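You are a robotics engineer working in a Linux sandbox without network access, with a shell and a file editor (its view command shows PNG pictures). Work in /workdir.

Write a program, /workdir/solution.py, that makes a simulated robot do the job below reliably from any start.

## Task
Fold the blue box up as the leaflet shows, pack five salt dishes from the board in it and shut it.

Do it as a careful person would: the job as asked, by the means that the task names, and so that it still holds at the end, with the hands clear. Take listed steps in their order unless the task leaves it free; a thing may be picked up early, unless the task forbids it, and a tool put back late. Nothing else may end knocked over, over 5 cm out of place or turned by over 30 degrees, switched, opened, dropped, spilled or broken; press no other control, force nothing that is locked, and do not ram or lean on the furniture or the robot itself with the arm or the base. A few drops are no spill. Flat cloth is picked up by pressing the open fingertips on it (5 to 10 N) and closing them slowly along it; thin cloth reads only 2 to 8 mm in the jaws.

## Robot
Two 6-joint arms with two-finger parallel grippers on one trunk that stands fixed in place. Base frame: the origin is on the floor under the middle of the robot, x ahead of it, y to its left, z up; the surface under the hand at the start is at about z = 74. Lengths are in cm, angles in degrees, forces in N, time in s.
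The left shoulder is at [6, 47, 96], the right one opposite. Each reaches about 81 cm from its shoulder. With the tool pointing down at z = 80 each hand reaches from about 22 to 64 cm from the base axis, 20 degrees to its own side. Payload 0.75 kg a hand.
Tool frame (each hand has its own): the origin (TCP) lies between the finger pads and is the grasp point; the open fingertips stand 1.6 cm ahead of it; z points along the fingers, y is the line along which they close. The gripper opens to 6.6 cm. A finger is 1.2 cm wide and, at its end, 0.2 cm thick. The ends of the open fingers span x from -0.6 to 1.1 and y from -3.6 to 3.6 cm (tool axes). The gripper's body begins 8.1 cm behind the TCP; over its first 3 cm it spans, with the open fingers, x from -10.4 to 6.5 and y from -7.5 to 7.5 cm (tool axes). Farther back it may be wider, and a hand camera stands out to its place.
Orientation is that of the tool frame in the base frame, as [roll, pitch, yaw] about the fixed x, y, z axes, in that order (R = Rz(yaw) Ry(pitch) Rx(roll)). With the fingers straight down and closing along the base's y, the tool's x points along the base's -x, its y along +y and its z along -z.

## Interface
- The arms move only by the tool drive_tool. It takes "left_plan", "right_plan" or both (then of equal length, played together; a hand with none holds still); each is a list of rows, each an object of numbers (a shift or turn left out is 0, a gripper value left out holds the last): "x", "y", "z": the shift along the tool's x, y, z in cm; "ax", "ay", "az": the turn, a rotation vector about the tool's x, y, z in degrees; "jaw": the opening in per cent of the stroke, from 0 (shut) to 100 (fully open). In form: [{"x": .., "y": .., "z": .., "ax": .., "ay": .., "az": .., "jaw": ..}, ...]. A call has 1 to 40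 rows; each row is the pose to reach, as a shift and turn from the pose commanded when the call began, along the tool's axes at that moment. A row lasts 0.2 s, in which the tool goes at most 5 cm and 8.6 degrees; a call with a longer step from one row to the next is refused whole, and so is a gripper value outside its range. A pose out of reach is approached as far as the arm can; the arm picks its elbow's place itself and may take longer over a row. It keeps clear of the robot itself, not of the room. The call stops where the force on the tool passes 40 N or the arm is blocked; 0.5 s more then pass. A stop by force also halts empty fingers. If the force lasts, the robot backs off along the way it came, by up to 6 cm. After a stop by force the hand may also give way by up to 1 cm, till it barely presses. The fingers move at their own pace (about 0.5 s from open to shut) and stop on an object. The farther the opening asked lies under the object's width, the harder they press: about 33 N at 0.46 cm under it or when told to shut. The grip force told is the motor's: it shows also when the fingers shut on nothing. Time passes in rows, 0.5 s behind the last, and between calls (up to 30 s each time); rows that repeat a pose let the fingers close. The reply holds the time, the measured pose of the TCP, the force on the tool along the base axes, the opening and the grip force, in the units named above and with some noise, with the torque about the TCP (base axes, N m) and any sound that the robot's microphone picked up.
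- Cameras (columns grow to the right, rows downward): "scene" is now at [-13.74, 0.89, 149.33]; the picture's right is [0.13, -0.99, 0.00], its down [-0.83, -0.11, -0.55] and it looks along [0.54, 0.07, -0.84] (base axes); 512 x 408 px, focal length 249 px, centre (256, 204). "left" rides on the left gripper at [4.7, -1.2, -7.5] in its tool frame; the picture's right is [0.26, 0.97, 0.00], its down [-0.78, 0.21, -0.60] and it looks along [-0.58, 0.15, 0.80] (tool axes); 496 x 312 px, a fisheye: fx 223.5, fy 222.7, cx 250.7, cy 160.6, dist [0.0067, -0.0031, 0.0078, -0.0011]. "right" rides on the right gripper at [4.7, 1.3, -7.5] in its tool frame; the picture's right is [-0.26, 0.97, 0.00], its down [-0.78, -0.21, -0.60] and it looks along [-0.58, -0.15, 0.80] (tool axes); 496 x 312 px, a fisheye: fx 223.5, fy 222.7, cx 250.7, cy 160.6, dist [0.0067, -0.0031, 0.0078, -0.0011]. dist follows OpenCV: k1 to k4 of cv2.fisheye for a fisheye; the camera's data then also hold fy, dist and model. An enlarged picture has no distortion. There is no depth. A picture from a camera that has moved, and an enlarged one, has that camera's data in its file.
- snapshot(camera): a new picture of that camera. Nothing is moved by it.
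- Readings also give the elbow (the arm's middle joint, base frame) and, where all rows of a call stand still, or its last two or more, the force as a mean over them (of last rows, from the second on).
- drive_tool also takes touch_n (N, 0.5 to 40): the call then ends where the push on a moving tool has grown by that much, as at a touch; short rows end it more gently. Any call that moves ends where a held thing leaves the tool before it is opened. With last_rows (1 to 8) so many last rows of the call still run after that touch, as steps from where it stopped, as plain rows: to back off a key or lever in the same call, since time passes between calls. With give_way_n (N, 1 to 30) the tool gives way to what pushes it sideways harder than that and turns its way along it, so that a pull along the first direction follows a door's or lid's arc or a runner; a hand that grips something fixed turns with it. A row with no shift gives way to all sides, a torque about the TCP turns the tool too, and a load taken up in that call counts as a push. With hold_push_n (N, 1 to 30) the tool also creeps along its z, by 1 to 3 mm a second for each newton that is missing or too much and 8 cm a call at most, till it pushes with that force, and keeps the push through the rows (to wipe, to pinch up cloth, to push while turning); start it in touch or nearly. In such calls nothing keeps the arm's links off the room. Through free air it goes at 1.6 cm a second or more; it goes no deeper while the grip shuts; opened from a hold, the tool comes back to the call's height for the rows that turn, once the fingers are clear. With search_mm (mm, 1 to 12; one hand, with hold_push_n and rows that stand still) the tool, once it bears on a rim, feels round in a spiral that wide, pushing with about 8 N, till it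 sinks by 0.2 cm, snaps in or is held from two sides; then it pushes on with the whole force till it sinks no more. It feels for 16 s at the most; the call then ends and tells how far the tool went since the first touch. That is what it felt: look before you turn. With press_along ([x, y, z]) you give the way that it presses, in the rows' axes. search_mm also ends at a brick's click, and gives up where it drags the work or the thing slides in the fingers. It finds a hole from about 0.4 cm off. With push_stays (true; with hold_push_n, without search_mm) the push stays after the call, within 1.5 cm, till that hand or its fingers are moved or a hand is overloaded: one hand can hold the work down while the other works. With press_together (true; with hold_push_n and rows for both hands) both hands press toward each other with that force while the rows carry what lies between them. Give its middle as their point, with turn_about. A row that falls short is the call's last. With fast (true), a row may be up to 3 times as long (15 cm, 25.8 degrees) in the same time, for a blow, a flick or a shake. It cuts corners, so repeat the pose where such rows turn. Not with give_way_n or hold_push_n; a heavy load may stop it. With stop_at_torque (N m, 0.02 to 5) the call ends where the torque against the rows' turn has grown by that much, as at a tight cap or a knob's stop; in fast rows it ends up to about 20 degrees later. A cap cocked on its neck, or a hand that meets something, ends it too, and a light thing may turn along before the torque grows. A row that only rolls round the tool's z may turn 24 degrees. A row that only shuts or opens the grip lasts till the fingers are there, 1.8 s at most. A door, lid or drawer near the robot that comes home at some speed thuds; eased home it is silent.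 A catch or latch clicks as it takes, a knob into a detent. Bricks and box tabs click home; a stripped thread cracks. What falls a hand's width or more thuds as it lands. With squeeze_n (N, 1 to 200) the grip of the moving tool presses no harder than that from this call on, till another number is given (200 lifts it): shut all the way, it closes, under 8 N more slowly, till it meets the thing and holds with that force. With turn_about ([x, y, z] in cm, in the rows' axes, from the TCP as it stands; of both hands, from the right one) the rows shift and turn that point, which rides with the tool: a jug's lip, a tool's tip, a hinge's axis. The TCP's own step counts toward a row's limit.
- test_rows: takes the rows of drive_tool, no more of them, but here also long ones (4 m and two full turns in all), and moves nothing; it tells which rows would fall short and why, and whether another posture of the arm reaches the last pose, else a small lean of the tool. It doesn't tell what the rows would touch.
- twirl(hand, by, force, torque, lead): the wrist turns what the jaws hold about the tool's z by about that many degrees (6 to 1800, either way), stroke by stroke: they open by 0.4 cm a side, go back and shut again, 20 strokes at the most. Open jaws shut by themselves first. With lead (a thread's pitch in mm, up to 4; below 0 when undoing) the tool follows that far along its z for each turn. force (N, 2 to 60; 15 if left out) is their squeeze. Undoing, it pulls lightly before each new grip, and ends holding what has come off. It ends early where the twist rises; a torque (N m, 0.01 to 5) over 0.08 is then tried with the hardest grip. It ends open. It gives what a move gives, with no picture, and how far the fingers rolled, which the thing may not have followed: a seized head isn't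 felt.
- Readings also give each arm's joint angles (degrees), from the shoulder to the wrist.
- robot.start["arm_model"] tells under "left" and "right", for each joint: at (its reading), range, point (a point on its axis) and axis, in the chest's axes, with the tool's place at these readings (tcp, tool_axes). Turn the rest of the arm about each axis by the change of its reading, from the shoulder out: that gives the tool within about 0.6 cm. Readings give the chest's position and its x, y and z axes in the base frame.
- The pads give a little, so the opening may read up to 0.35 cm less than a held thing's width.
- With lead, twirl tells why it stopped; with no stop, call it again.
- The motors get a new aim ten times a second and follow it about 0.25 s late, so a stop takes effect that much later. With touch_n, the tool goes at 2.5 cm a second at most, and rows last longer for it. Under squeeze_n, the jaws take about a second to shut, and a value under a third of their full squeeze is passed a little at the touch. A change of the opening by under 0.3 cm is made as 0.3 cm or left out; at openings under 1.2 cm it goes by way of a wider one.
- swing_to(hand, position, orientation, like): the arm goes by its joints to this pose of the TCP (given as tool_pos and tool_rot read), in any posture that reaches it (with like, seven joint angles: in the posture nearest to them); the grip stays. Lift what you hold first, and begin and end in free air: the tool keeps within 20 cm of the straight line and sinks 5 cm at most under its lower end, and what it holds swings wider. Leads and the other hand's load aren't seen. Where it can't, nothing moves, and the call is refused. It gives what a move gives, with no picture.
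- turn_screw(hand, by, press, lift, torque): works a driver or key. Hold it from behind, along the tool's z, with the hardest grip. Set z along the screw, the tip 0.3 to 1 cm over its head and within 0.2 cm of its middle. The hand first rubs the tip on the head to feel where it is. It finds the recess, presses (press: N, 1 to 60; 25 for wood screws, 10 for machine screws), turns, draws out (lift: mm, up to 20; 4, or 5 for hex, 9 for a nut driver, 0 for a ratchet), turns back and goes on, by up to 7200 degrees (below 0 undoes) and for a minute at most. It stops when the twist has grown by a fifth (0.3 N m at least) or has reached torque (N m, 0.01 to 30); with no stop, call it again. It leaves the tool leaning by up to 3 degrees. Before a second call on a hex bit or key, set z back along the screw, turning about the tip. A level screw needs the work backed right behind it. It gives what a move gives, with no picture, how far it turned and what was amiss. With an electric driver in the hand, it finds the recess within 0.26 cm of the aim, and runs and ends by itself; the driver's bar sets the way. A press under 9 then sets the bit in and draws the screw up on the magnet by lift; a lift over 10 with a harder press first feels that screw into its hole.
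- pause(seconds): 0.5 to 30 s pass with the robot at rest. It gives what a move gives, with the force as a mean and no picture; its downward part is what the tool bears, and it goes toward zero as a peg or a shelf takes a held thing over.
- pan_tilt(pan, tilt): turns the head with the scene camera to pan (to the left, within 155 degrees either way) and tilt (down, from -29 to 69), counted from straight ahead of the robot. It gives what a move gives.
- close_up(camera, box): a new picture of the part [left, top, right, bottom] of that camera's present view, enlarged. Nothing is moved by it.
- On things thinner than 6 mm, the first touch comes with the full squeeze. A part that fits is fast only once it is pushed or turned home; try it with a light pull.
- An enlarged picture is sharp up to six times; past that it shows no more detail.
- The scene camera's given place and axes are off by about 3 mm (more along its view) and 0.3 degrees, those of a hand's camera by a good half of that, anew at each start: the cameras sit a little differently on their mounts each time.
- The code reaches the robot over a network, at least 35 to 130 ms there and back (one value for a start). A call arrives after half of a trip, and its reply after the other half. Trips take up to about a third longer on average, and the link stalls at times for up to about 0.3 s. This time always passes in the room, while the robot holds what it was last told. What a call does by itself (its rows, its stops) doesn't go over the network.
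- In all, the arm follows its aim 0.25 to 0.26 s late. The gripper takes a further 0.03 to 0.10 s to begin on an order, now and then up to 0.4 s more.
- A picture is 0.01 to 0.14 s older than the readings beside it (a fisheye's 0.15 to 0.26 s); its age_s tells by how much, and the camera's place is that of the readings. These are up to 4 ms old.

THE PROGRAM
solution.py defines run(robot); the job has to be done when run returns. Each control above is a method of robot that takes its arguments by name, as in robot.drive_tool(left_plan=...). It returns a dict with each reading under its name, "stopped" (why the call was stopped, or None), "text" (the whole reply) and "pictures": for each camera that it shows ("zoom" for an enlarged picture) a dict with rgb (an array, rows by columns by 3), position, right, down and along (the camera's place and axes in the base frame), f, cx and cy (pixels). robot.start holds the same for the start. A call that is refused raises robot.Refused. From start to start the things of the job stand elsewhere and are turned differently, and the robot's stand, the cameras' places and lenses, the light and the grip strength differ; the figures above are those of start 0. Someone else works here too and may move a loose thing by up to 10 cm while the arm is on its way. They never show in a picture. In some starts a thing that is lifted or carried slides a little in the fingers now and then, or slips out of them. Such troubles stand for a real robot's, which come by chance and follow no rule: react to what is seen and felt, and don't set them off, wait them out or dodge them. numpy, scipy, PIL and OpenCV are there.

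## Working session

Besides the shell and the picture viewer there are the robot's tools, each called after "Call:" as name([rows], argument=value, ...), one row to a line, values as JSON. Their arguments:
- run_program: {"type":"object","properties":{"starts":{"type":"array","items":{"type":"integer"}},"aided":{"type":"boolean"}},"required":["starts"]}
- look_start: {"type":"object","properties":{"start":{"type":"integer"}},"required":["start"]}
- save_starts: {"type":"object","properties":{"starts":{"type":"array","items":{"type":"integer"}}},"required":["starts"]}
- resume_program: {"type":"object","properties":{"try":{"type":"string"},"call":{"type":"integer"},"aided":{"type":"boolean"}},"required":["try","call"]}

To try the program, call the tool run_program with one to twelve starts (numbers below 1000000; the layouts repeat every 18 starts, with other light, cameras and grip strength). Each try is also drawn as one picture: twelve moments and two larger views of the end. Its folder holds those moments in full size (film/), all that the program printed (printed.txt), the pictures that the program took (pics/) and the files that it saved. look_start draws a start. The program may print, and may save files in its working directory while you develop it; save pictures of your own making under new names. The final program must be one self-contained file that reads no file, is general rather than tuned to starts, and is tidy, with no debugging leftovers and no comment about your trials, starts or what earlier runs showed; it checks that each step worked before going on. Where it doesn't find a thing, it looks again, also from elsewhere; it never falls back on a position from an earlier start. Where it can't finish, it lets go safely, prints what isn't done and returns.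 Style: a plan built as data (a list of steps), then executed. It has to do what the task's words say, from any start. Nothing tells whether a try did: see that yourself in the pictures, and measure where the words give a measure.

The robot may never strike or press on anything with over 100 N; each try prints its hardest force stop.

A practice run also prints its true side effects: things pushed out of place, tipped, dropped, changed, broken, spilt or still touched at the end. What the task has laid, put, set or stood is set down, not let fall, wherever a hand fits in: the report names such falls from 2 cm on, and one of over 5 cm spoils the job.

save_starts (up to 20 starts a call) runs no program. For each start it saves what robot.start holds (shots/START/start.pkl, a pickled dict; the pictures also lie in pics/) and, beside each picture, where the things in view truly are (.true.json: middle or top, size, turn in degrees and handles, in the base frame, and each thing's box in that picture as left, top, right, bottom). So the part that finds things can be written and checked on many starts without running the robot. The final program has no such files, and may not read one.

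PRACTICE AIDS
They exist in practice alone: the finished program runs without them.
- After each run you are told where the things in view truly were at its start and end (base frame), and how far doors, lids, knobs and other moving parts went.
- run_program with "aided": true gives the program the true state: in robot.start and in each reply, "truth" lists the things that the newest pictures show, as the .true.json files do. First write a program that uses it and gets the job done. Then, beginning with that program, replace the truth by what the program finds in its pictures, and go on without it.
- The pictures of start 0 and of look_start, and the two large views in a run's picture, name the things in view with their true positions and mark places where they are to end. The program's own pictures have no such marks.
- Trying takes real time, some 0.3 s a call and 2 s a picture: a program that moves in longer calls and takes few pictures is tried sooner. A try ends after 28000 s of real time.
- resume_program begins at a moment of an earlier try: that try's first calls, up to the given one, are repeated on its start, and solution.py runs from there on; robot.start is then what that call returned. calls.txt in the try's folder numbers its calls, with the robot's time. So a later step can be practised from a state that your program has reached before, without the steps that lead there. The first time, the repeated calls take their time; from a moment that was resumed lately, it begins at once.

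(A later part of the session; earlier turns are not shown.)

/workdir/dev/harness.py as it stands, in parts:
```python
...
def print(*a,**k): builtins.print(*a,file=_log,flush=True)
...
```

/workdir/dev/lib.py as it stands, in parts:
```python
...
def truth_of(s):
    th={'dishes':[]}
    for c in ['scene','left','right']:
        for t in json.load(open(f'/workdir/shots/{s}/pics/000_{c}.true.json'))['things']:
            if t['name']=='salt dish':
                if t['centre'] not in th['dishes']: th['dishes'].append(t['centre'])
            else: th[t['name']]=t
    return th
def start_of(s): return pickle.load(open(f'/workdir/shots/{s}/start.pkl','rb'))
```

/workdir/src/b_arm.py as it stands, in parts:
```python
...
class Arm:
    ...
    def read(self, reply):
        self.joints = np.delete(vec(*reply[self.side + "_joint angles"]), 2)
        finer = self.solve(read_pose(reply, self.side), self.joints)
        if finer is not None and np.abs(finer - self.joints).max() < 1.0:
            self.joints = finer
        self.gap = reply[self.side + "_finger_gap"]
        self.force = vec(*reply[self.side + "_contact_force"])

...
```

```bash
cd /workdir && cat dev/lib.py dev/x_rig.py dev/harness.py dev/steps1.py dev/sheet.py solution.py
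```

```text
import glob as _g
for _f in sorted(_g.glob('/workdir/src/[a-d]_*.py')): exec(compile(open(_f).read(),_f,'exec'))
import pickle, json, sys, time
np.set_printoptions(suppress=True,precision=2,linewidth=200)
def sheet(ims,cols,scale=1.0):
    h=max(i.shape[0] for i in ims); w=max(i.shape[1] for i in ims)
    rows=(len(ims)+cols-1)//cols
    o=np.zeros((rows*h,cols*w,3),np.uint8)
    for k,i in enumerate(ims):
        o[k//cols*h:k//cols*h+i.shape[0],k%cols*w:k%cols*w+i.shape[1]]=i
    if scale!=1: o=cv2.resize(o,None,fx=scale,fy=scale,interpolation=cv2.INTER_AREA if scale<1 else cv2.INTER_CUBIC)
    return o
def truth_of(s):
    th={'dishes':[]}
    for c in ['scene','left','right']:
        for t in json.load(open(f'/workdir/shots/{s}/pics/000_{c}.true.json'))['things']:
            if t['name']=='salt dish':
                if t['centre'] not in th['dishes']: th['dishes'].append(t['centre'])
            else: th[t['name']]=t
    return th
def start_of(s): return pickle.load(open(f'/workdir/shots/{s}/start.pkl','rb'))
class Rig:
    def __init__(self, robot):
        self.robot = robot
        self.arms = {s: Arm(s, robot.start) for s in SIDES}

    def play(self, tracks, free=True, **options):
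        """tracks: side -> list of (readings, gap, force)"""
        n = max(len(t) for t in tracks.values())
        for k in range(0, n, 40):
            plans, last = {}, {}
            for s, t in tracks.items():
                a = self.arms[s]
                path, gaps, forces = zip(*(t + [t[-1]] * (n - len(t)))[k:k + 40])
                aims = a.aims(path, forces)
                plans[s + "_plan"] = a.rows(aims, gaps)
                last[s] = aims[-1], a.joints
                a.push = forces[-1]
                a.opening = gaps[-1]
            r = self.robot.drive_tool(**plans, **options)
            for s in SIDES:
                self.arms[s].read(r)
            for s, (aim, before) in last.items():
                a = self.arms[s]
                a.command = a.tool(aim)
                if free and not np.any(a.push):
                    a.bias += np.where(np.abs(a.joints - before) > 0.2, 0.5 * (aim - a.joints - a.sense * STICTION - a.bias), 0)
            extra = [l for l in r["text"].split("\n") if not l.startswith(("time_s", "left_", "right_", "chest", "head", "left joints", "right joints"))]
            if extra or r["stopped"]: print("NOTE", r["stopped"], extra)

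    def track(self, side, points, speed=10.0, turn=25.0):
        """points: T or (T, gap) or (T, gap, force)"""
        a = self.arms[side]
        T0, g0, f0, q, out = a.tip(a.goal), a.opening, a.push, a.goal, []
        for p in points:
            p = p if isinstance(p, tuple) else (p,)
            T, g1, f1 = p + (g0, np.zeros(3))[len(p) - 1:]
            g1 = g0 if g1 is None else g1
            d, ang = apart(T0, T)
            n = max(1, int(np.ceil(max(d / speed, ang / turn, abs(g1 - g0) / 8, np.linalg.norm(f1 - f0) / 20) / 0.2 - 1e-6)))
            for i in range(1, n + 1):
                t = i / n
                q = a.joints_for(blend(T0, T, t), q)
                if q is None: raise Trouble("out of reach")
                out.append((q, g0 + t * (g1 - g0), f0 + t * (f1 - f0)))
            T0, g0, f0 = T, g1, f1
        return out

    def go(self, side, *points, speed=10.0, free=True, fine=0, hold=0, **o):
        t = self.track(side, points, speed)
        self.play({side: t + [t[-1]] * hold}, free, **o)
        a = self.arms[side]
        for _ in range(fine):
            if apart(a.tip(), a.tip(a.goal))[0] < 0.08: break
            a.goal = a.joints
            self.play({side: [t[-1]]})
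        return a.tip()[:3, 3] - a.tip(a.goal)[:3, 3]

    def swing(self, side, tip, gap=None):
        a = self.arms[side]
        q0, q1 = a.goal, a.joints_for(tip)
        d, ang = apart(a.tip(), tip)
        n = int(np.ceil(max(d / 3, ang / 5.5, np.abs(q1 - q0).max() / 5.5))) + 1
        self.play({side: [(q0 + (q1 - q0) * (i + 1) / n, a.opening if gap is None else gap, np.zeros(3)) for i in range(n)]})
exec(open('/workdir/dev/lib.py').read())
exec(compile(open('/workdir/dev/x_rig.py').read(),'x_rig','exec'))
import builtins,os
_log=open('log.txt','w')
def print(*a,**k): builtins.print(*a,file=_log,flush=True)
class Counted:
    def __init__(s,robot,n=0): s.r=robot;s.n=n;s.start=robot.start;s.Refused=robot.Refused
    def __getattr__(s,k):
        f=getattr(s.r,k)
        def call(**kw):
            s.n+=1; return f(**kw)
        return call
def save(g,name):
    r=g.robot; g.robot=None; pickle.dump((g,r.n),open(name+'.pkl','wb')); g.robot=r; builtins.print('saved',name,'call',r.n)
def restore(robot,path):
    g,n=pickle.load(open('/workdir/runs/'+path+'.pkl','rb')); g.robot=Counted(robot,n)
    for a in g.arms.values():
        if not hasattr(a,'goal'): a.goal=a.joints; a.push=np.zeros(3); a.opening=6.6
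    return g
def snap(g,side):
    r=g.robot.snapshot(camera=side); g.truth=r.get('truth'); return View(r['pictures'][side],g.arms[side].eye(g.arms[side].joints))
def zoom(g,P,mag=4):
    v=g.scene; u=v.project(np.array(P,float)); w,h=256/mag,204/mag
    u=np.clip(u,(w,h),(512-w,408-h))
    r=g.robot.close_up(camera='scene',box=[int(u[0]-w),int(u[1]-h),int(u[0]+w),int(u[1]+h)]); g.truth=r.get('truth')
    p=r['pictures']['zoom']; return View(p,camera_frame(p)@nudge(g.scene_error))
def angles(g):
    T=g.truth; T=T['things'] if isinstance(T,dict) else T
    out={t['name'][9:]:t['now'] for t in T if 'now' in t and abs(t['now'])>0.6}
    b=[t for t in T if t['name']=='blue box']
    return (b[0]['centre'],b[0]['yaw']+90,b[0]['tilt']) if b else None,out
def keep(v,name): cv2.imwrite(name+'.png',v.rgb[:,:,::-1])
def setup(robot):
    g=Rig(Counted(robot)); p=robot.start['pictures']['scene']
    g.scene=View(p,camera_frame(p)); g.box=find_blank(g.scene,74.0); g.scene_error=np.zeros(6)
    shots=[]; c=g.box.pose[:3,3]
    def shot(side,T):
        g.swing(side,T,STROKE); r=g.robot.pause(seconds=0.5); g.arms[side].read(r)
        v=snap(g,side); m=locate_camera(g.box,v)
        print(side,g.arms[side].joints,m and len(m[0]))
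        if m: shots.append((side,g.arms[side].joints,v,m))
    g.swing('left',frame(hand(-45),(30,25,95)))
    for off,h,l,b in [((0,0,14),0,0,0),((2,-6,11),60,25,0),((2,-8,9),100,30,0),((3,0,9),130,0,0),((0,5,9),-50,0,0),((0,0,9),20,0,-25)]:
        shot('right',frame(hand(h,l,b),c+off))
    g.swing('right',frame(hand(30),(35,-45,95)))
    for off,h,l,b in [((0,16,14),-60,20,0),((0,12,10),-100,25,15),((0,12,10),-20,20,-25),((0,14,10),-130,10,25)]:
        shot('left',frame(hand(h,l,b),c+off))
    g.swing('left',frame(hand(-45),(30,25,95)))
    v=zoom(g,c+[5,0,0],2.5); given=v.pose; m=locate_camera(g.box,v,(12,7,4,3)); shots.append((None,given,v,m))
    g.box,res=calibrate(g.box,g.arms,g.scene_error,shots)
    print('box',g.box.pose[:3,3],rotvec(g.box.pose[:3,:3]),'res',res,'scene',g.scene_error)
    for a in g.arms.values(): print(a.offset,a.mount)
    save(g,'cal'); return g
def at(g,p,R,finger=0.0):
    """pose in box axes, with the point (0,finger,0) of the tip frame at p"""
    return g.box.pose@frame(R,p)@frame(p=(0,-finger,0))
def rel(g,side,finger=0.0):
    return apply(inverse(g.box.pose)@g.arms[side].tip(),(0,finger,0))
_k=[0]
def peek(g,tag,P,mag=6,side=None,finger=0):
    v=zoom(g,apply(g.box.pose,P),mag); _k[0]+=1
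    im=v.rgb[:,:,::-1].copy(); cv2.putText(im,tag,(5,20),0,0.6,(0,0,255),2); cv2.imwrite('p%02d.png'%_k[0],im)
    print(tag,angles(g),*( (rel(g,side,finger),g.arms[side].force,g.arms[side].gap) if side else ()))

TN={'front wall':'front','wall top':'top','inner wall':'inner','back wall':'back','left lid wing':'left wing','right lid wing':'right wing','tuck flap':'tuck','tuck':'tuck','lid tuck':'tuck'}
def things(g):
    T=g.truth; return T['things'] if isinstance(T,dict) else T
def true_box(g,T=None):
    """update the box from the truth"""
    T=T or things(g); A=[];B=[]
    for t in T:
        n=t['name'][9:]; n=TN.get(n,n)
        if 'now' in t and n in g.box.angles: g.box.angles[n]=t['now']
        loc={'':(0,0),'left side':(0,HALF_Y),'right side':(0,-HALF_Y),'front':(-HALF_X,0),'back':(HALF_X,0)}.get(n) if t['name'].startswith('blue box') else None
        if loc is not None: A.append(loc); B.append((t.get('pivot') or t['centre'])[:2])
    if len(A)>=3:
        A=np.array(A,float);B=np.array(B);a=A-A.mean(0);b=B-B.mean(0)
        yaw=np.degrees(np.arctan2((a[:,0]*b[:,1]-a[:,1]*b[:,0]).sum(),(a*b).sum())); R=rot_z(yaw)
        p=B.mean(0)-R[:2,:2]@A.mean(0)
        if not hasattr(g,'fudge'): g.fudge=g.box.pose[:2,3]-p
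        g.box.pose=frame(R,(*(p+g.fudge),g.box.pose[2,3]))
def angles(g):
    T=things(g)
    out=' '.join('%s=%.0f'%(''.join(w[0] for w in t['name'][9:].split()) if t['name'][9:11] in('le','ri') else t['name'][9:],t['now']) for t in T if 'now' in t and abs(t['now'])>1.5)
    b=[t for t in T if t['name']=='blue box']
    return '%s %s tilt %s | %s'%(b[0]['centre'],b[0]['yaw']+90,b[0]['tilt'],out) if b else out
def look(g,tag,P=(2,0,2),mag=3.5,side=None,finger=0): peek(g,tag,P,mag,side,finger); true_box(g)
OTHER={'left':'right','right':'left'}
def rise(g,side,z=9):
    a=g.arms[side]; T=a.tip(a.goal); 
    if np.any(a.push): g.go(side,T,free=False)
    g.go(side,frame(p=(0,0,max(0.1,g.box.pose[2,3]+z-T[2,3])))@T,speed=12)
def hold(g,side,x,y,lean=20,F=10,z=9,heading=None,gap=STROKE):
    s=SIGN[side]; R=hand(-90*s if heading is None else heading,lean)
    rise(g,side,z); g.swing(side,at(g,(x,y,z),R),gap)
    g.go(side,at(g,(x,y,1.2),R))
    zz=CARD+0.1+0.5*sind(lean)
    g.go(side,at(g,(x,y,zz),R),(at(g,(x,y,zz-0.1),R),None,vec(0,0,-F)),speed=2,free=False); print('hold',side,rel(g,side),g.arms[side].force)
from harness import *
def side_wall(g,side):
    s=SIGN[side]; R=hand(0,0,-s*35); out=g.box.pose[:3,1]*s
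    arc=lambda t,r,n=0: at(g,(0,s*(HALF_Y+r*cosd(t)+n*sind(t)),CARD/2+r*sind(t)-n*cosd(t)),R)
    rise(g,side); g.swing(side,at(g,(0,s*17.8,7),R),0)
    g.go(side,at(g,(0,s*17.7,1),R))
    print(g.go(side,at(g,(0,s*17.7,0.1),R),speed=2))
    F=lambda t: -4*(out*cosd(t)+Z_AXIS*sind(t))
    g.go(side,arc(0,3.95),(arc(0,3.85),0,F(0)),speed=2,free=False); print('edge',rel(g,side))
    g.go(side,*[(arc(t,3.85),0,F(t)) for t in np.linspace(0,45,10)[1:]],speed=3,free=False); look(g,'lift',side=side)
    g.go(side,arc(45,3.85),arc(45,5.2),arc(20,5.2),arc(6,5),speed=5); look(g,'rel',side=side)
    g.go(side,arc(6,3.5),*[arc(t,3.2,0.15) for t in np.arange(10,141,5)],speed=4,free=False); look(g,'over',side=side)
    g.go(side,*[arc(t,3.2,0.15) for t in np.arange(140,69,-10)],arc(70,6),speed=6); look(g,'rel',side=side)
def ear(g,side,e):
    s=SIGN[side]; R=hand(-90*s,15)
    arc=lambda t,r,n,z=2.0: at(g,(e*(EAR_X+r*cosd(t)+n*sind(t)),s*(HALF_Y-r*sind(t)+n*cosd(t)),z),R)
    rise(g,side,7); g.swing(side,arc(0,2.8,2.2,7),0); g.go(side,arc(0,2.8,2.2))
    g.go(side,*[arc(t,2.8,1.0) for t in np.arange(0,141,10)],speed=5,free=False); look(g,'ear',side=side)
    g.go(side,*[arc(t,2.8,1.0) for t in np.arange(130,69,-10)],arc(70,2.8,1.0,7),speed=8); look(g,'rel',side=side)
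exec(open('/workdir/dev/lib.py').read())
import glob
run=sorted(glob.glob('/workdir/runs/*'))[-1] if len(sys.argv)<2 or sys.argv[1]=='-' else '/workdir/runs/'+sys.argv[1]
f=sorted(glob.glob(run+'/p[0-9]*.png'))
if len(sys.argv)>2: f=[f[int(i)-1] for i in sys.argv[2].split(',')]
if f: cv2.imwrite('/workdir/v/a.png',sheet([cv2.imread(x) for x in f],4 if len(f)>6 else 3,0.75 if len(f)>6 else 0.9))
print(run); print(open(run+'/log.txt').read()[-6000:])
import sys; sys.path.insert(0,'/workdir/dev')
from steps1 import *
def run(robot):
    g=restore(robot,'007_start8/cal'); look(g,'start')
    hold(g,'left',0,5); side_wall(g,'right'); rise(g,'left'); g.swing('left',at(g,(0,18,12),hand(-60,20)))
    hold(g,'right',0,-3); side_wall(g,'left'); save(g,'sides')
    ear(g,'left',-1); ear(g,'left',1); rise(g,'right');g.swing('right',at(g,(0,-18,12),hand(60,20)))
    hold(g,'left',0,5); ear(g,'right',-1); ear(g,'right',1); save(g,'ears')
```

```bash
cd /workdir && python3 dev/sheet.py 011_start8 1,2,3,4,6,7 && ls runs/011_start8 runs/011_start8/film && cat runs/010_start8/log.txt; ls runs/010_start8 runs/009_start8
```

```text
/workdir/runs/011_start8
start [35.4, -13.8, 74.1] 4.0 tilt 0 | 
hold left [-0.12  5.1   0.4 ] [  8.4 -15.2  13.4]
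[-0.05  0.3   0.03]
edge [ -0.08 -16.9    0.04]
lift [35.4, -13.7, 74.1] 4.0 tilt 0 |  [ -0.49 -15.14   2.74] [ 12.7   1.1 -10.8] 0.0
rel [35.4, -13.7, 74.1] 4.0 tilt 0 |  [  0.01 -18.06   0.61] [-10.4  -0.7   7.1] 0.0
over [35.4, -13.7, 74.1] 4.0 tilt 0 |  [  0.02 -10.85   2.41] [-10.6  -4.8   7.6] 0.0
rel [35.4, -13.7, 74.1] 4.0 tilt 0 |  [  0.02 -15.29   5.77] [ 12.    3.3 -10.7] 0.0
hold right [-0.07 -2.91  0.47] [ 6.2  2.6 14.2]
[ 0.13 -0.21  0.2 ]
edge [-0.12 16.9   0.2 ]
lift [35.3, -13.8, 74.1] 5.0 tilt 0 |  [-0.93 15.68  2.4 ] [-1.9  1.4 -8.4] 0.0
rel [35.3, -13.8, 74.1] 5.0 tilt 0 |  [-0.16 18.11  0.64] [ 1.7 -1.5  4.5] 0.0
over [35.3, -13.8, 74.1] 5.0 tilt 0 |  [ 0.18 10.88  2.28] [-9.5 12.9  5.4] 0.0
rel [35.3, -13.8, 74.1] 5.0 tilt 0 |  [-0.14 15.22  5.42] [  7.4 -11.6  -9. ] 0.0
ear [35.3, -13.8, 74.1] 5.0 tilt 0 |  [-4.57 10.84  1.76] [-5.   7.6  3. ] 0.0
rel [35.3, -13.8, 74.1] 5.0 tilt 0 |  [-7.85 10.92  6.69] [ 0.6  2.  -8.3] 0.0
ear [35.3, -13.8, 74.1] 5.0 tilt 0 |  [ 4.43 10.77  1.48] [ 16.7 -20.9  -6.7] 0.0
rel [35.3, -13.8, 74.1] 5.0 tilt 0 |  [ 7.77 10.96  6.41] [-0.9  1.7 -8.4] 0.0
hold left [-0.18  5.29  0.4 ] [-4.8  6.1 14. ]
ear [35.3, -13.9, 74.1] 5.0 tilt 0 |  [ -4.35 -10.58   1.9 ] [-11.5  -5.6   3.6] 0.0
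rel [35.3, -13.9, 74.1] 5.0 tilt 0 |  [ -7.76 -10.82   6.93] [ -1.4  -1.  -10.7] 0.0
ear [35.3, -13.9, 74.1] 5.0 tilt 0 |  [  4.43 -10.56   1.87] [14.   6.5 -8. ] 0.0
rel [35.3, -13.9, 74.1] 5.0 tilt 0 |  [  7.59 -10.97   6.83] [-3.1 -0.6 -9.5] 0.0

runs/011_start8:
calls.txt
ears.pkl
film
film.png
log.txt
p01.png
p02.png
p03.png
p04.png
p05.png
p06.png
p07.png
p08.png
p09.png
p10.png
p11.png
p12.png
p13.png
p14.png
p15.png
p16.png
p17.png
pics
printed.txt
sides.pkl
solution.py

runs/011_start8/film:
00_59s.png
01_64s.png
02_75s.png
03_84s.png
04_97s.png
05_104s.png
06_118s.png
07_126s.png
08_142s.png
09_150s.png
10_168s.png
11_176s.png
50 (([35.6, -14.0, 74.1], 5.0, 0), {'right side': 38.0}) [  0.26 -16.28   2.6 ] [ 12.7 -11.9  -6.2] 6.59
[0.29 5.55 0.38]
rel (([35.6, -14.0, 74.1], 5.0, 0), {'right side': 13.3}) [  0.05 -16.82   4.28] [ 11.2   2.2 -10. ] 6.59
70 (([35.7, -13.7, 74.1], 5.0, 0), {'right side': 67.3}) [  0.15 -14.57   3.06] [ 13.   -3.8 -10.6] 0.0
rel (([35.7, -13.7, 74.1], 5.0, 0), {'right side': 35.9}) [  0.11 -15.99   1.16] [-10.3  -2.7   8.7] 0.0
90 (([35.7, -13.8, 74.1], 5.0, 0), {'right side': 85.4}) [ -0.04 -13.53   3.04] [-2.3 -6.  -3.9] 0.0
rel (([35.7, -13.8, 74.1], 5.0, 0), {'right side': 52.2}) [ -0.   -15.3    2.04] [-12.7  -1.    6.4] 0.0
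110 (([35.7, -13.8, 74.1], 5.0, 0), {'right side': 104.2}) [  0.15 -12.5    3.24] [-10.3  -7.2   7.1] 0.0
rel (([35.7, -13.8, 74.1], 5.0, 0), {'right side': 67.3}) [ -0.01 -14.55   2.88] [5.  1.  4.7] 0.0
130 (([35.7, -13.8, 74.1], 5.0, 0), {'right side': 123.6}) [  0.07 -11.5    2.86] [-9.4 -6.9  8.9] 0.0
rel (([35.7, -13.8, 74.1], 5.0, 0), {'right side': 80.4}) [ -0.02 -13.88   3.19] [3.7 0.8 4.1] 0.0
150 (([35.7, -13.8, 74.1], 5.0, 0), {'right side': 139.7, 'right front ear': -9.2, 'right back ear': -9.1}) [  0.08 -10.82   2.25] [ -9.8 -12.7  14.1] 0.0
rel (([35.7, -13.8, 74.1], 5.0, 0), {'right side': 101.9, 'right front ear': -1.1, 'right back ear': -1.1}) [  0.07 -12.69   3.22] [ 12.5   2.1 -10.9] 0.0
20s (([35.7, -13.8, 74.1], 5.0, 0), {'right side': 100.8, 'right front ear': -1.1, 'right back ear': -1.1}) [  0.07 -12.69   3.22] [ 12.5   2.1 -10.9] 0.0
80s (([35.7, -13.9, 74.1], 5.0, 0), {'right side': 100.5, 'right front ear': -1.0, 'right back ear': -1.0}) [  0.07 -12.69   3.22] [ 12.5   2.1 -10.9] 0.0
runs/009_start8:
calls.txt
down.pkl
film
film.png
held.pkl
lifted.pkl
log.txt
p01.png
p02.png
p03.png
p04.png
p05.png
pics
printed.txt
solution.py

runs/010_start8:
calls.txt
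film
film.png
log.txt
p01.png
p02.png
p03.png
p04.png
p05.png
p06.png
p07.png
p08.png
p09.png
p10.png
p11.png
p12.png
p13.png
p14.png
pics
printed.txt
solution.py
```

View /workdir/v/a.png

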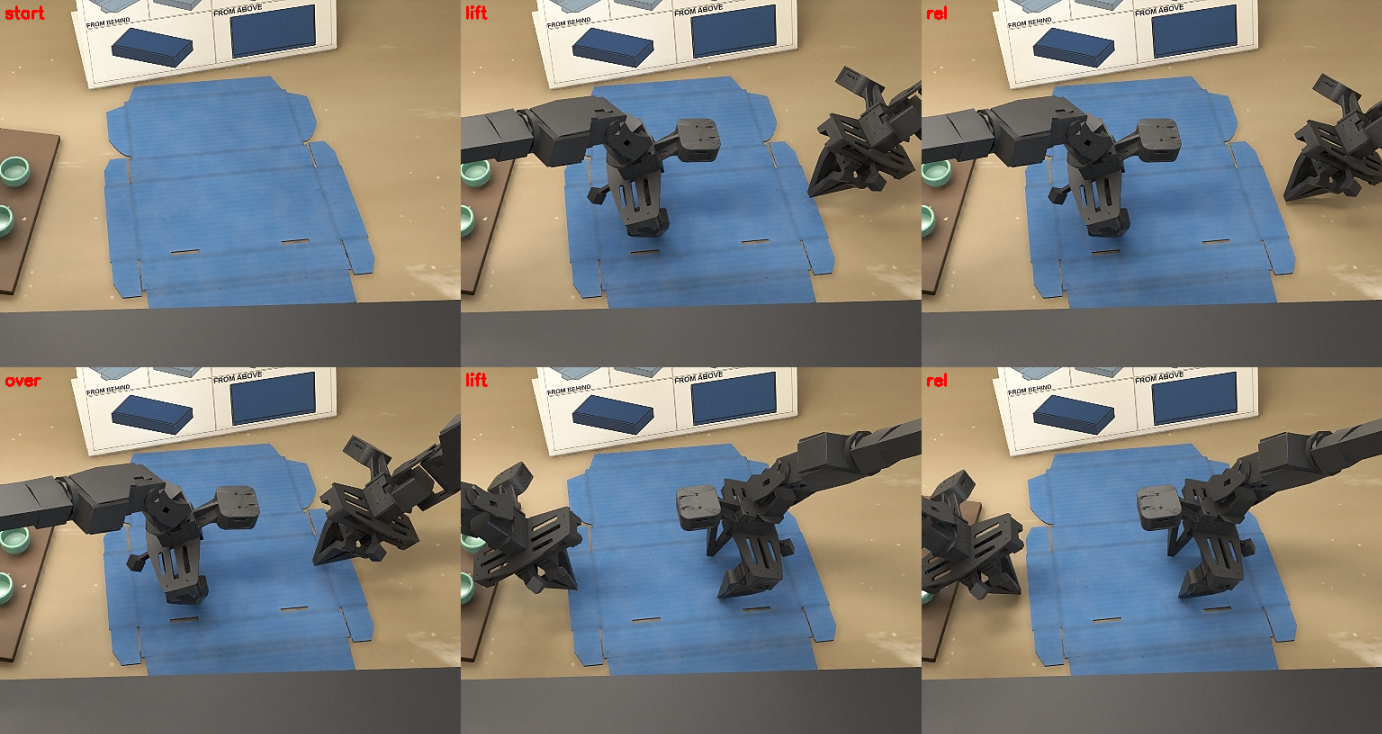

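View /workdir/start0/pics/000_scene.png

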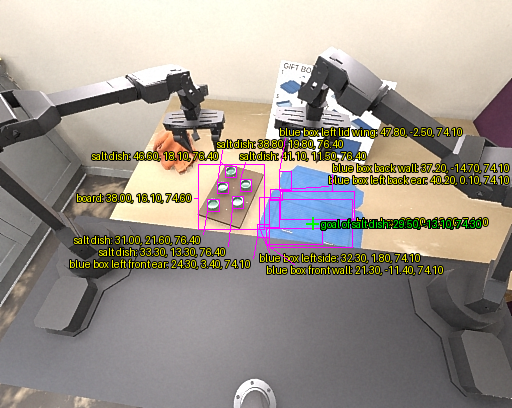

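```bash
cd /workdir && cat runs/009_start8/solution.py runs/009_start8/log.txt; cat runs/010_start8/solution.py; ls v pics runs/002_start0 runs/002_start0/pics runs/003_start14
```

```text
import sys; sys.path.insert(0,'/workdir/dev')
from harness import *
def run(robot):
    g=restore(robot,'007_start8/cal')
    R=hand(-60,15); g.swing('left',at(g,(0,6,6),R),0)
    g.go('left',at(g,(0,6,1),R),fine=1)
    press(g,'left',at(g,(0,6,0.3),R),1.2); print(rel(g,'left'),g.arms['left'].force)
    save(g,'held')
    R=hand(0,0,50); f=-3.35
    g.swing('right',at(g,(0,-18,6),R,f),STROKE)
    g.go('right',at(g,(0,-17.6,1),R,f),fine=1)
    print(g.go('right',at(g,(0,-17.6,0.14),R,f),speed=2,fine=2))
    save(g,'down')
    r=3.55
    arc=lambda t: at(g,(0,-HALF_Y-r*cosd(t),0.14+r*sind(t)),R,f)
    g.go('right',arc(0),speed=2,free=False); peek(g,'0',(0,-16,1),6,'right',f); print(rel(g,'left'))
    for t0,t1 in ((0,10),(10,20),(20,30)):
        g.go('right',*[arc(t) for t in np.linspace(t0,t1,4)[1:]],speed=2,free=False); peek(g,str(t1),(0,-16,1),6,'right',f); print(rel(g,'left'))
    g.go('right',frame(p=(0,-2,0))@arc(30),speed=4); peek(g,'rel',(0,-16,1),6,'right',f)
    save(g,'lifted')
[0.23 5.69 0.38] [-9.7 21.6 12. ]
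[ 0.12  0.11 -0.  ]
0 (([35.5, -14.1, 74.1], 4.0, 0), {}) [  0.2  -17.2    0.11] [10.8 -6.8 -9.5] 6.59
[0.26 5.55 0.37]
10 (([35.5, -14.1, 74.1], 4.0, 0), {'right side': 4.6}) [  0.17 -17.13   0.56] [  9.1  -6.6 -12.6] 6.59
[0.26 5.54 0.37]
20 (([35.5, -14.1, 74.1], 4.0, 0), {'right side': 12.0}) [  0.15 -17.06   1.06] [ 12.9  -8.8 -13.9] 6.59
[0.26 5.54 0.37]
30 (([35.5, -14.0, 74.1], 4.0, 0), {'right side': 20.4}) [  0.11 -16.87   1.58] [ 12.1  -8.8 -13.4] 6.59
[0.26 5.52 0.37]
rel (([35.5, -14.0, 74.1], 4.0, 0), {'right side': 3.5}) [ -0.29 -18.13   1.8 ] [  6.1   1.2 -11.2] 6.59
import sys; sys.path.insert(0,'/workdir/dev')
from harness import *
def run(robot):
    g=restore(robot,'009_start8/down')
    R=hand(0,0,50); f=-3.35
    arc=lambda t,r,n=0,R=R,f=f: at(g,(0,-HALF_Y-0.2-r*cosd(t)-n*sind(t),0.14+r*sind(t)-n*cosd(t)),R,f)
    g.go('right',arc(0,3.3),speed=2,free=False)
    g.go('right',*[arc(t,3.3) for t in np.linspace(0,50,11)[1:]],speed=3,free=False); peek(g,'50',(0,-16,1),6,'right',f); print(rel(g,'left'))
    g.go('right',arc(50,5.5),speed=4); peek(g,'rel',(0,-16,1),6,'right',f)
    R=hand(0,0,40)
    g.go('right',at(g,(0,-18.5,3),R,f),gap=0)
    A=lambda t,r=3.0: arc(t,r,0.2,R,0)
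    g.go('right',at(g,(0,-18.5,0.7),R),at(g,(0,-16.3,0.7),R),speed=4)
    t0=15
    for t1 in (70,90,110,130,150):
        g.go('right',*[A(t) for t in np.arange(t0,t1+1,5)],speed=3,free=False); peek(g,str(t1),(0,-14,1),6,'right')
        t0=t1-50
        g.go('right',*[A(t) for t in np.arange(t1,t0-1,-5)],speed=5,free=False); peek(g,'rel',(0,-14,1),6,'right')
    g.robot.pause(seconds=20); peek(g,'20s',(0,-14,1),6,'right')
    g.robot.pause(seconds=30);g.robot.pause(seconds=30); peek(g,'80s',(0,-14,1),6,'right')
pics:

runs/002_start0:
calls.txt
film
film.png
pics
printed.txt
solution.py

runs/002_start0/pics:
000_left.json
000_left.png
000_right.json
000_right.png
000_scene.json
000_scene.png
002_scene.json
002_scene.png
003_zoom.json
003_zoom.png
004_zoom.json
004_zoom.png
005_zoom.json
005_zoom.png
006_zoom.json
006_zoom.png
007_zoom.json
007_zoom.png
008_zoom.json
008_zoom.png
009_zoom.json
009_zoom.png

runs/003_start14:
calls.txt
film
film.png
pics
printed.txt
solution.py

v:
a.png
blank.png
blank_raw.png
cal.png
calout.pkl
g1.png
leaf.png
r0.png
scenes0.png
scenes1.png
```

View /workdir/v/leaf.png

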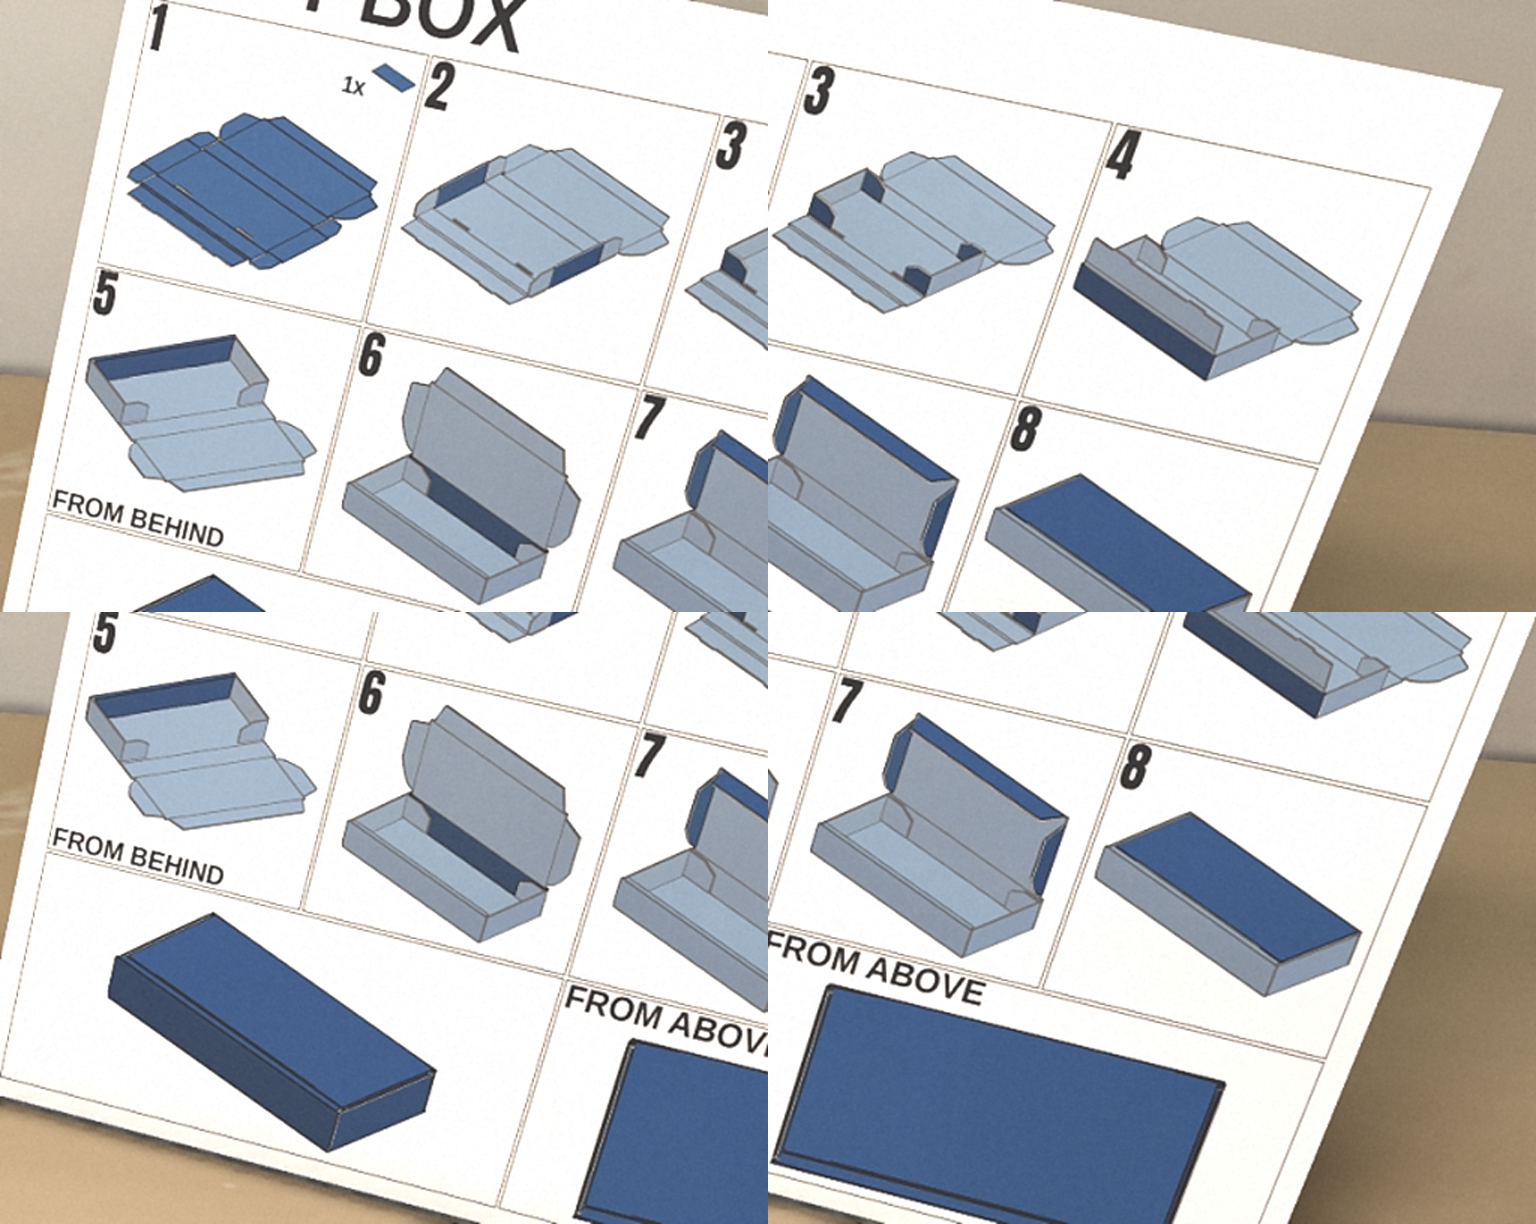

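View /workdir/v/g1.png

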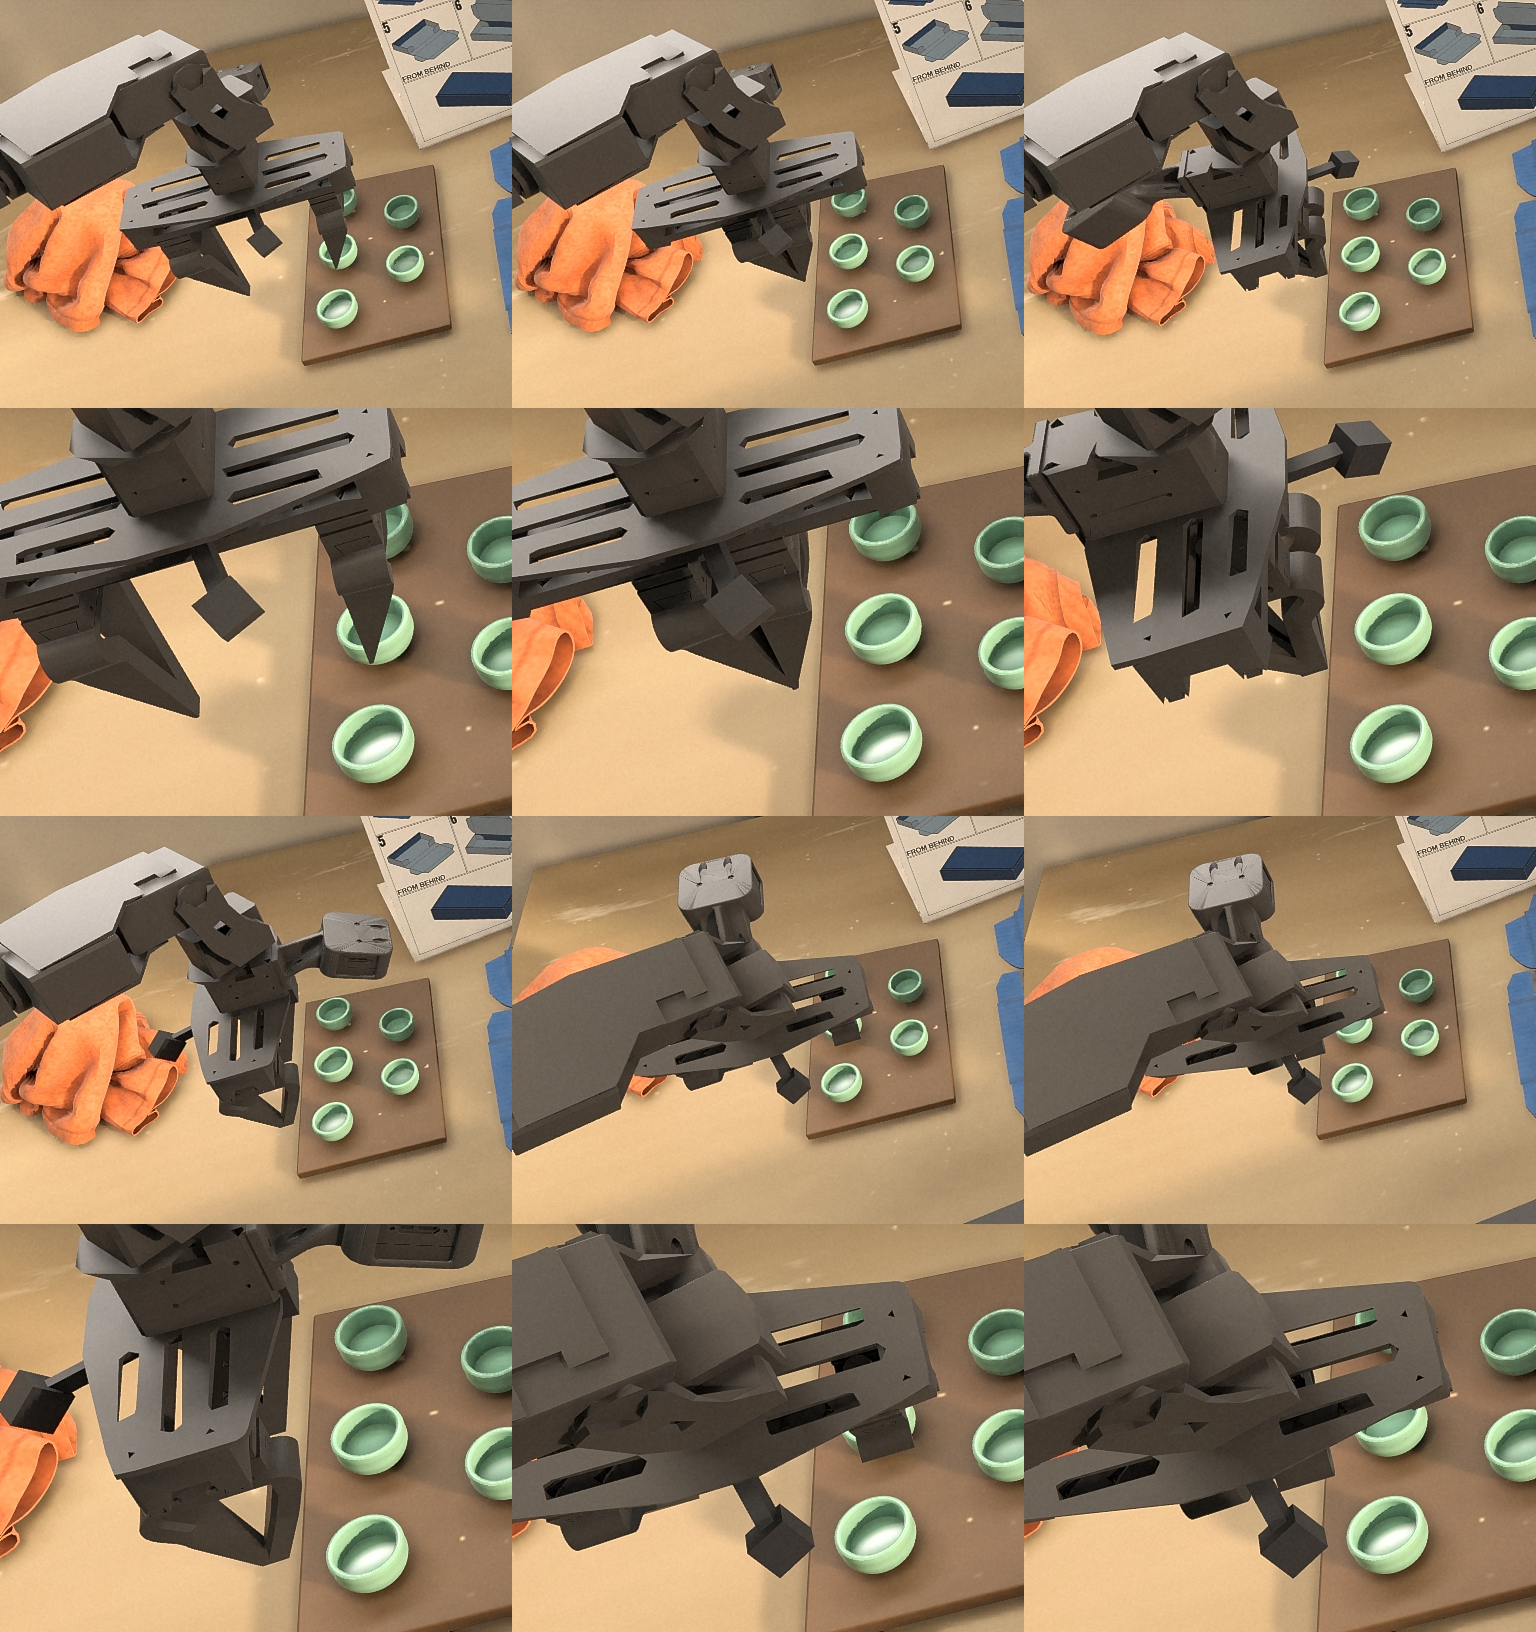

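```bash
cd /workdir && cat > dev/t3.py <<'E'
exec(open('/workdir/dev/lib.py').read())
import matplotlib
E
python3 - <<'E'
exec(open('/workdir/dev/lib.py').read())
t=truth_of(8)
for k,v in t.items(): print(k,v)
for s in range(18):
    t=truth_of(s); b=t['board']; x=t['blue box']
    print(s,x['centre'],x['yaw']+90,'board',b['centre'],b.get('yaw'),b.get('size'),[k for k in t if not k.startswith(('blue','board','dish'))])
E
cat dev/t1.py
```

```text
dishes [[46.4, 22.6, 76.4], [33.2, 17.3, 76.4], [38.5, 24.0, 76.4], [41.1, 15.8, 76.4], [30.6, 25.5, 76.4]]
blue box {'name': 'blue box', 'centre': [35.4, -13.8, 74.1], 'size': [26.3, 12.3, 0.3], 'yaw': -86.0, 'tilt': 0, 'foot_top_z': [74.0, 74.3], 'box': [111, -2, 295, 118]}
blue box inside {'name': 'blue box inside', 'top': [35.6, -13.8, 74.3], 'size': [23.6, 8.6], 'yaw': -86.0}
board {'name': 'board', 'centre': [37.8, 20.3, 74.6], 'size': [16.0, 25.0, 1.2], 'yaw': -100.0, 'tilt': 0, 'foot_top_z': [74.0, 75.2], 'box': [330, -45, 483, 117]}
blue box left side {'name': 'blue box left side', 'centre': [34.2, 1.3, 74.1], 'moves': 'turns', 'axis': [1.0, 0.08, 0.0], 'pivot': [34.4, -0.7, 74.1], 'now': 0.0, 'shut_open': [90.0, 0.0], 'box': [275, -8, 318, 74]}
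blue box left back ear {'name': 'blue box left back ear', 'centre': [42.3, 1.9, 74.1], 'handles': [[43.9, 1.2, 74.1]], 'moves': 'turns', 'axis': [0.08, -1.0, 0.0], 'pivot': [40.0, 1.8, 74.1], 'now': 0.0, 'shut_open': [90.0, 0.0], 'box': [294, 66, 319, 98]}
blue box left front ear {'name': 'blue box left front ear', 'centre': [26.0, 0.6, 74.1], 'handles': [[24.3, -0.3, 74.1]], 'moves': 'turns', 'axis': [-0.08, 1.0, 0.0], 'pivot': [28.4, 0.9, 74.1], 'now': 0.0, 'shut_open': [90.0, 0.0], 'box': [269, -37, 302, 1]}
blue box back wall {'name': 'blue box back wall', 'centre': [43.5, -13.1, 74.1], 'moves': 'turns', 'axis': [0.08, -1.0, 0.0], 'pivot': [41.6, -13.3, 74.1], 'now': -0.0, 'shut_open': [90.0, 0.0], 'box': [147, 74, 299, 134]}
blue box front wall {'name': 'blue box front wall', 'centre': [27.3, -14.4, 74.1], 'moves': 'turns', 'axis': [-0.08, 1.0, 0.0], 'pivot': [29.3, -14.2, 74.1], 'now': -0.0, 'shut_open': [90.0, 0.0], 'box': [104, -28, 278, 58]}
blue box wall top {'name': 'blue box wall top', 'centre': [25.0, -14.6, 74.1], 'moves': 'turns', 'axis': [-0.08, 1.0, 0.0], 'pivot': [25.4, -14.5, 74.1], 'now': -0.0, 'shut_open': [90.0, 0.0], 'box': [109, -31, 268, 34]}
blue box inner wall {'name': 'blue box inner wall', 'centre': [22.8, -14.8, 74.1], 'handles': [[21.7, -14.8, 74.1]], 'moves': 'turns', 'axis': [-0.08, 1.0, 0.0], 'pivot': [24.7, -14.6, 74.1], 'now': 0.0, 'shut_open': [90.0, 0.0], 'box': [97, -54, 267, 34]}
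blue box left lid wing {'name': 'blue box left lid wing', 'centre': [50.3, 1.6, 74.1], 'handles': [[51.0, 2.5, 74.1]], 'moves': 'turns', 'axis': [1.0, 0.08, 0.0], 'pivot': [50.1, 0.1, 74.1], 'now': 0.0, 'shut_open': [90.0, 0.0], 'box': [296, 100, 320, 148]}
0 [29.3, -13.0, 74.1] -12.0 board [38.0, 16.1, 74.6] -103.0 [16.0, 25.0, 1.2] []
1 [31.0, -17.6, 74.1] 9.0 board [41.5, 13.2, 74.6] -90.0 [16.0, 25.0, 1.2] []
2 [36.1, -12.8, 74.1] 14.0 board [47.7, 17.2, 74.6] -92.0 [16.0, 25.0, 1.2] []
3 [32.8, -27.5, 74.1] 19.0 board [40.6, 6.3, 74.6] 66.0 [16.0, 25.0, 1.2] []
exec(open('/workdir/dev/lib.py').read())
ims=[]
for s in range(18):
    st=start_of(s); p=st['pictures']['scene']; v=View(p,camera_frame(p)); t0=time.time()
    b=find_blank(v,74.0); th=truth_of(s)['blue box']
    print(s,b.pose[:2,3]-th['centre'][:2],round(rotvec(b.pose[:3,:3])[2]-th['yaw']-90,1),round(time.time()-t0,2))
    S=3.6
    x,y=np.meshgrid(np.arange(85,5,-1/S),np.arange(50,-60,-1/S),indexing='ij')
    uv=v.project(np.stack([x,y,np.full_like(x,74)],-1)).astype(np.float32)-.5
    im=cv2.remap(v.rgb[:,:,::-1],uv[...,0],uv[...,1],cv2.INTER_CUBIC).copy()
    F=b.frames()
    px=lambda P:np.int32(np.c_[(50-P[:,1])*S,(85-P[:,0])*S])
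    for n,(_,_,_,o) in PANELS.items(): cv2.polylines(im,[px(apply(F[n],np.c_[o,np.zeros(len(o))]))],True,(255,255,0))
    cv2.polylines(im,[px(np.array([[17.5,50],[17.5,-60]]))],False,(0,0,255))
    for gx in range(20,85,10):
        for gy in range(-50,50,10): cv2.circle(im,tuple(px(np.array([[gx,gy]]))[0]),2 if gy==0 or gx==60 else 0,(0,0,255),-1)
    cv2.putText(im,str(s),(5,25),0,0.8,(0,0,255),2); ims.append(im)
cv2.imwrite('/workdir/v/a.png',sheet(ims,4))Traceback (most recent call last):
  File "<stdin>", line 5, in <module>
KeyError: 'board'
```

```bash
cd /workdir && python3 dev/t1.py >/dev/null && python3 - <<'E'
exec(open('/workdir/dev/lib.py').read())
print([ (s,list(k for k in truth_of(s) if not k.startswith('blue'))) for s in (4,5,6)])
for s in range(18):
    st=start_of(s); print(s,st['chest position'],st['pictures']['scene']['position'],len(truth_of(s)['dishes']),end=' | ')
E
```

```text
[(4, ['dishes']), (5, ['dishes']), (6, ['dishes', 'board'])]
0 [-0.01, -0.01, 96.01] [-13.74   0.89 149.33] 5 | 1 [0.01, -0.0, 95.99] [-15.16  -1.91 148.22] 5 | 2 [0.0, 0.01, 96.0] [-13.94   1.91 149.35] 5 | 3 [-0.0, -0.01, 96.0] [-12.76  -2.   151.01] 5 | 4 [0.0, 0.01, 96.01] [-14.3   -1.9  148.97] 5 | 5 [-0.01, 0.0, 95.99] [-13.2   -0.42 149.95] 5 | 6 [0.01, -0.01, 95.98] [-14.33   0.7  148.71] 5 | 7 [-0.01, 0.0, 95.98] [-13.56  -2.31 149.94] 5 | 8 [0.0, -0.01, 96.01] [-12.9   -0.25 150.37] 5 | 9 [-0.01, -0.01, 95.99] [-13.17  -1.29 150.13] 5 | 10 [-0.0, -0.02, 95.99] [-13.45  -2.75 150.3 ] 5 | 11 [-0.02, -0.01, 96.0] [-14.03  -0.88 149.03] 5 | 12 [0.02, -0.02, 95.99] [-13.91  -0.67 149.13] 5 | 13 [0.01, -0.0, 96.0] [-13.12  -0.39 150.06] 5 | 14 [-0.0, -0.0, 96.01] [-13.07  -3.18 151.16] 5 | 15 [0.02, 0.01, 96.0] [-13.75  -1.82 149.52] 5 | 16 [-0.01, -0.01, 96.0] [-13.46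  -1.94 149.93] 5 | 17 [-0.01, -0.0, 96.01] [-14.15   0.76 148.61] 5 | 
```

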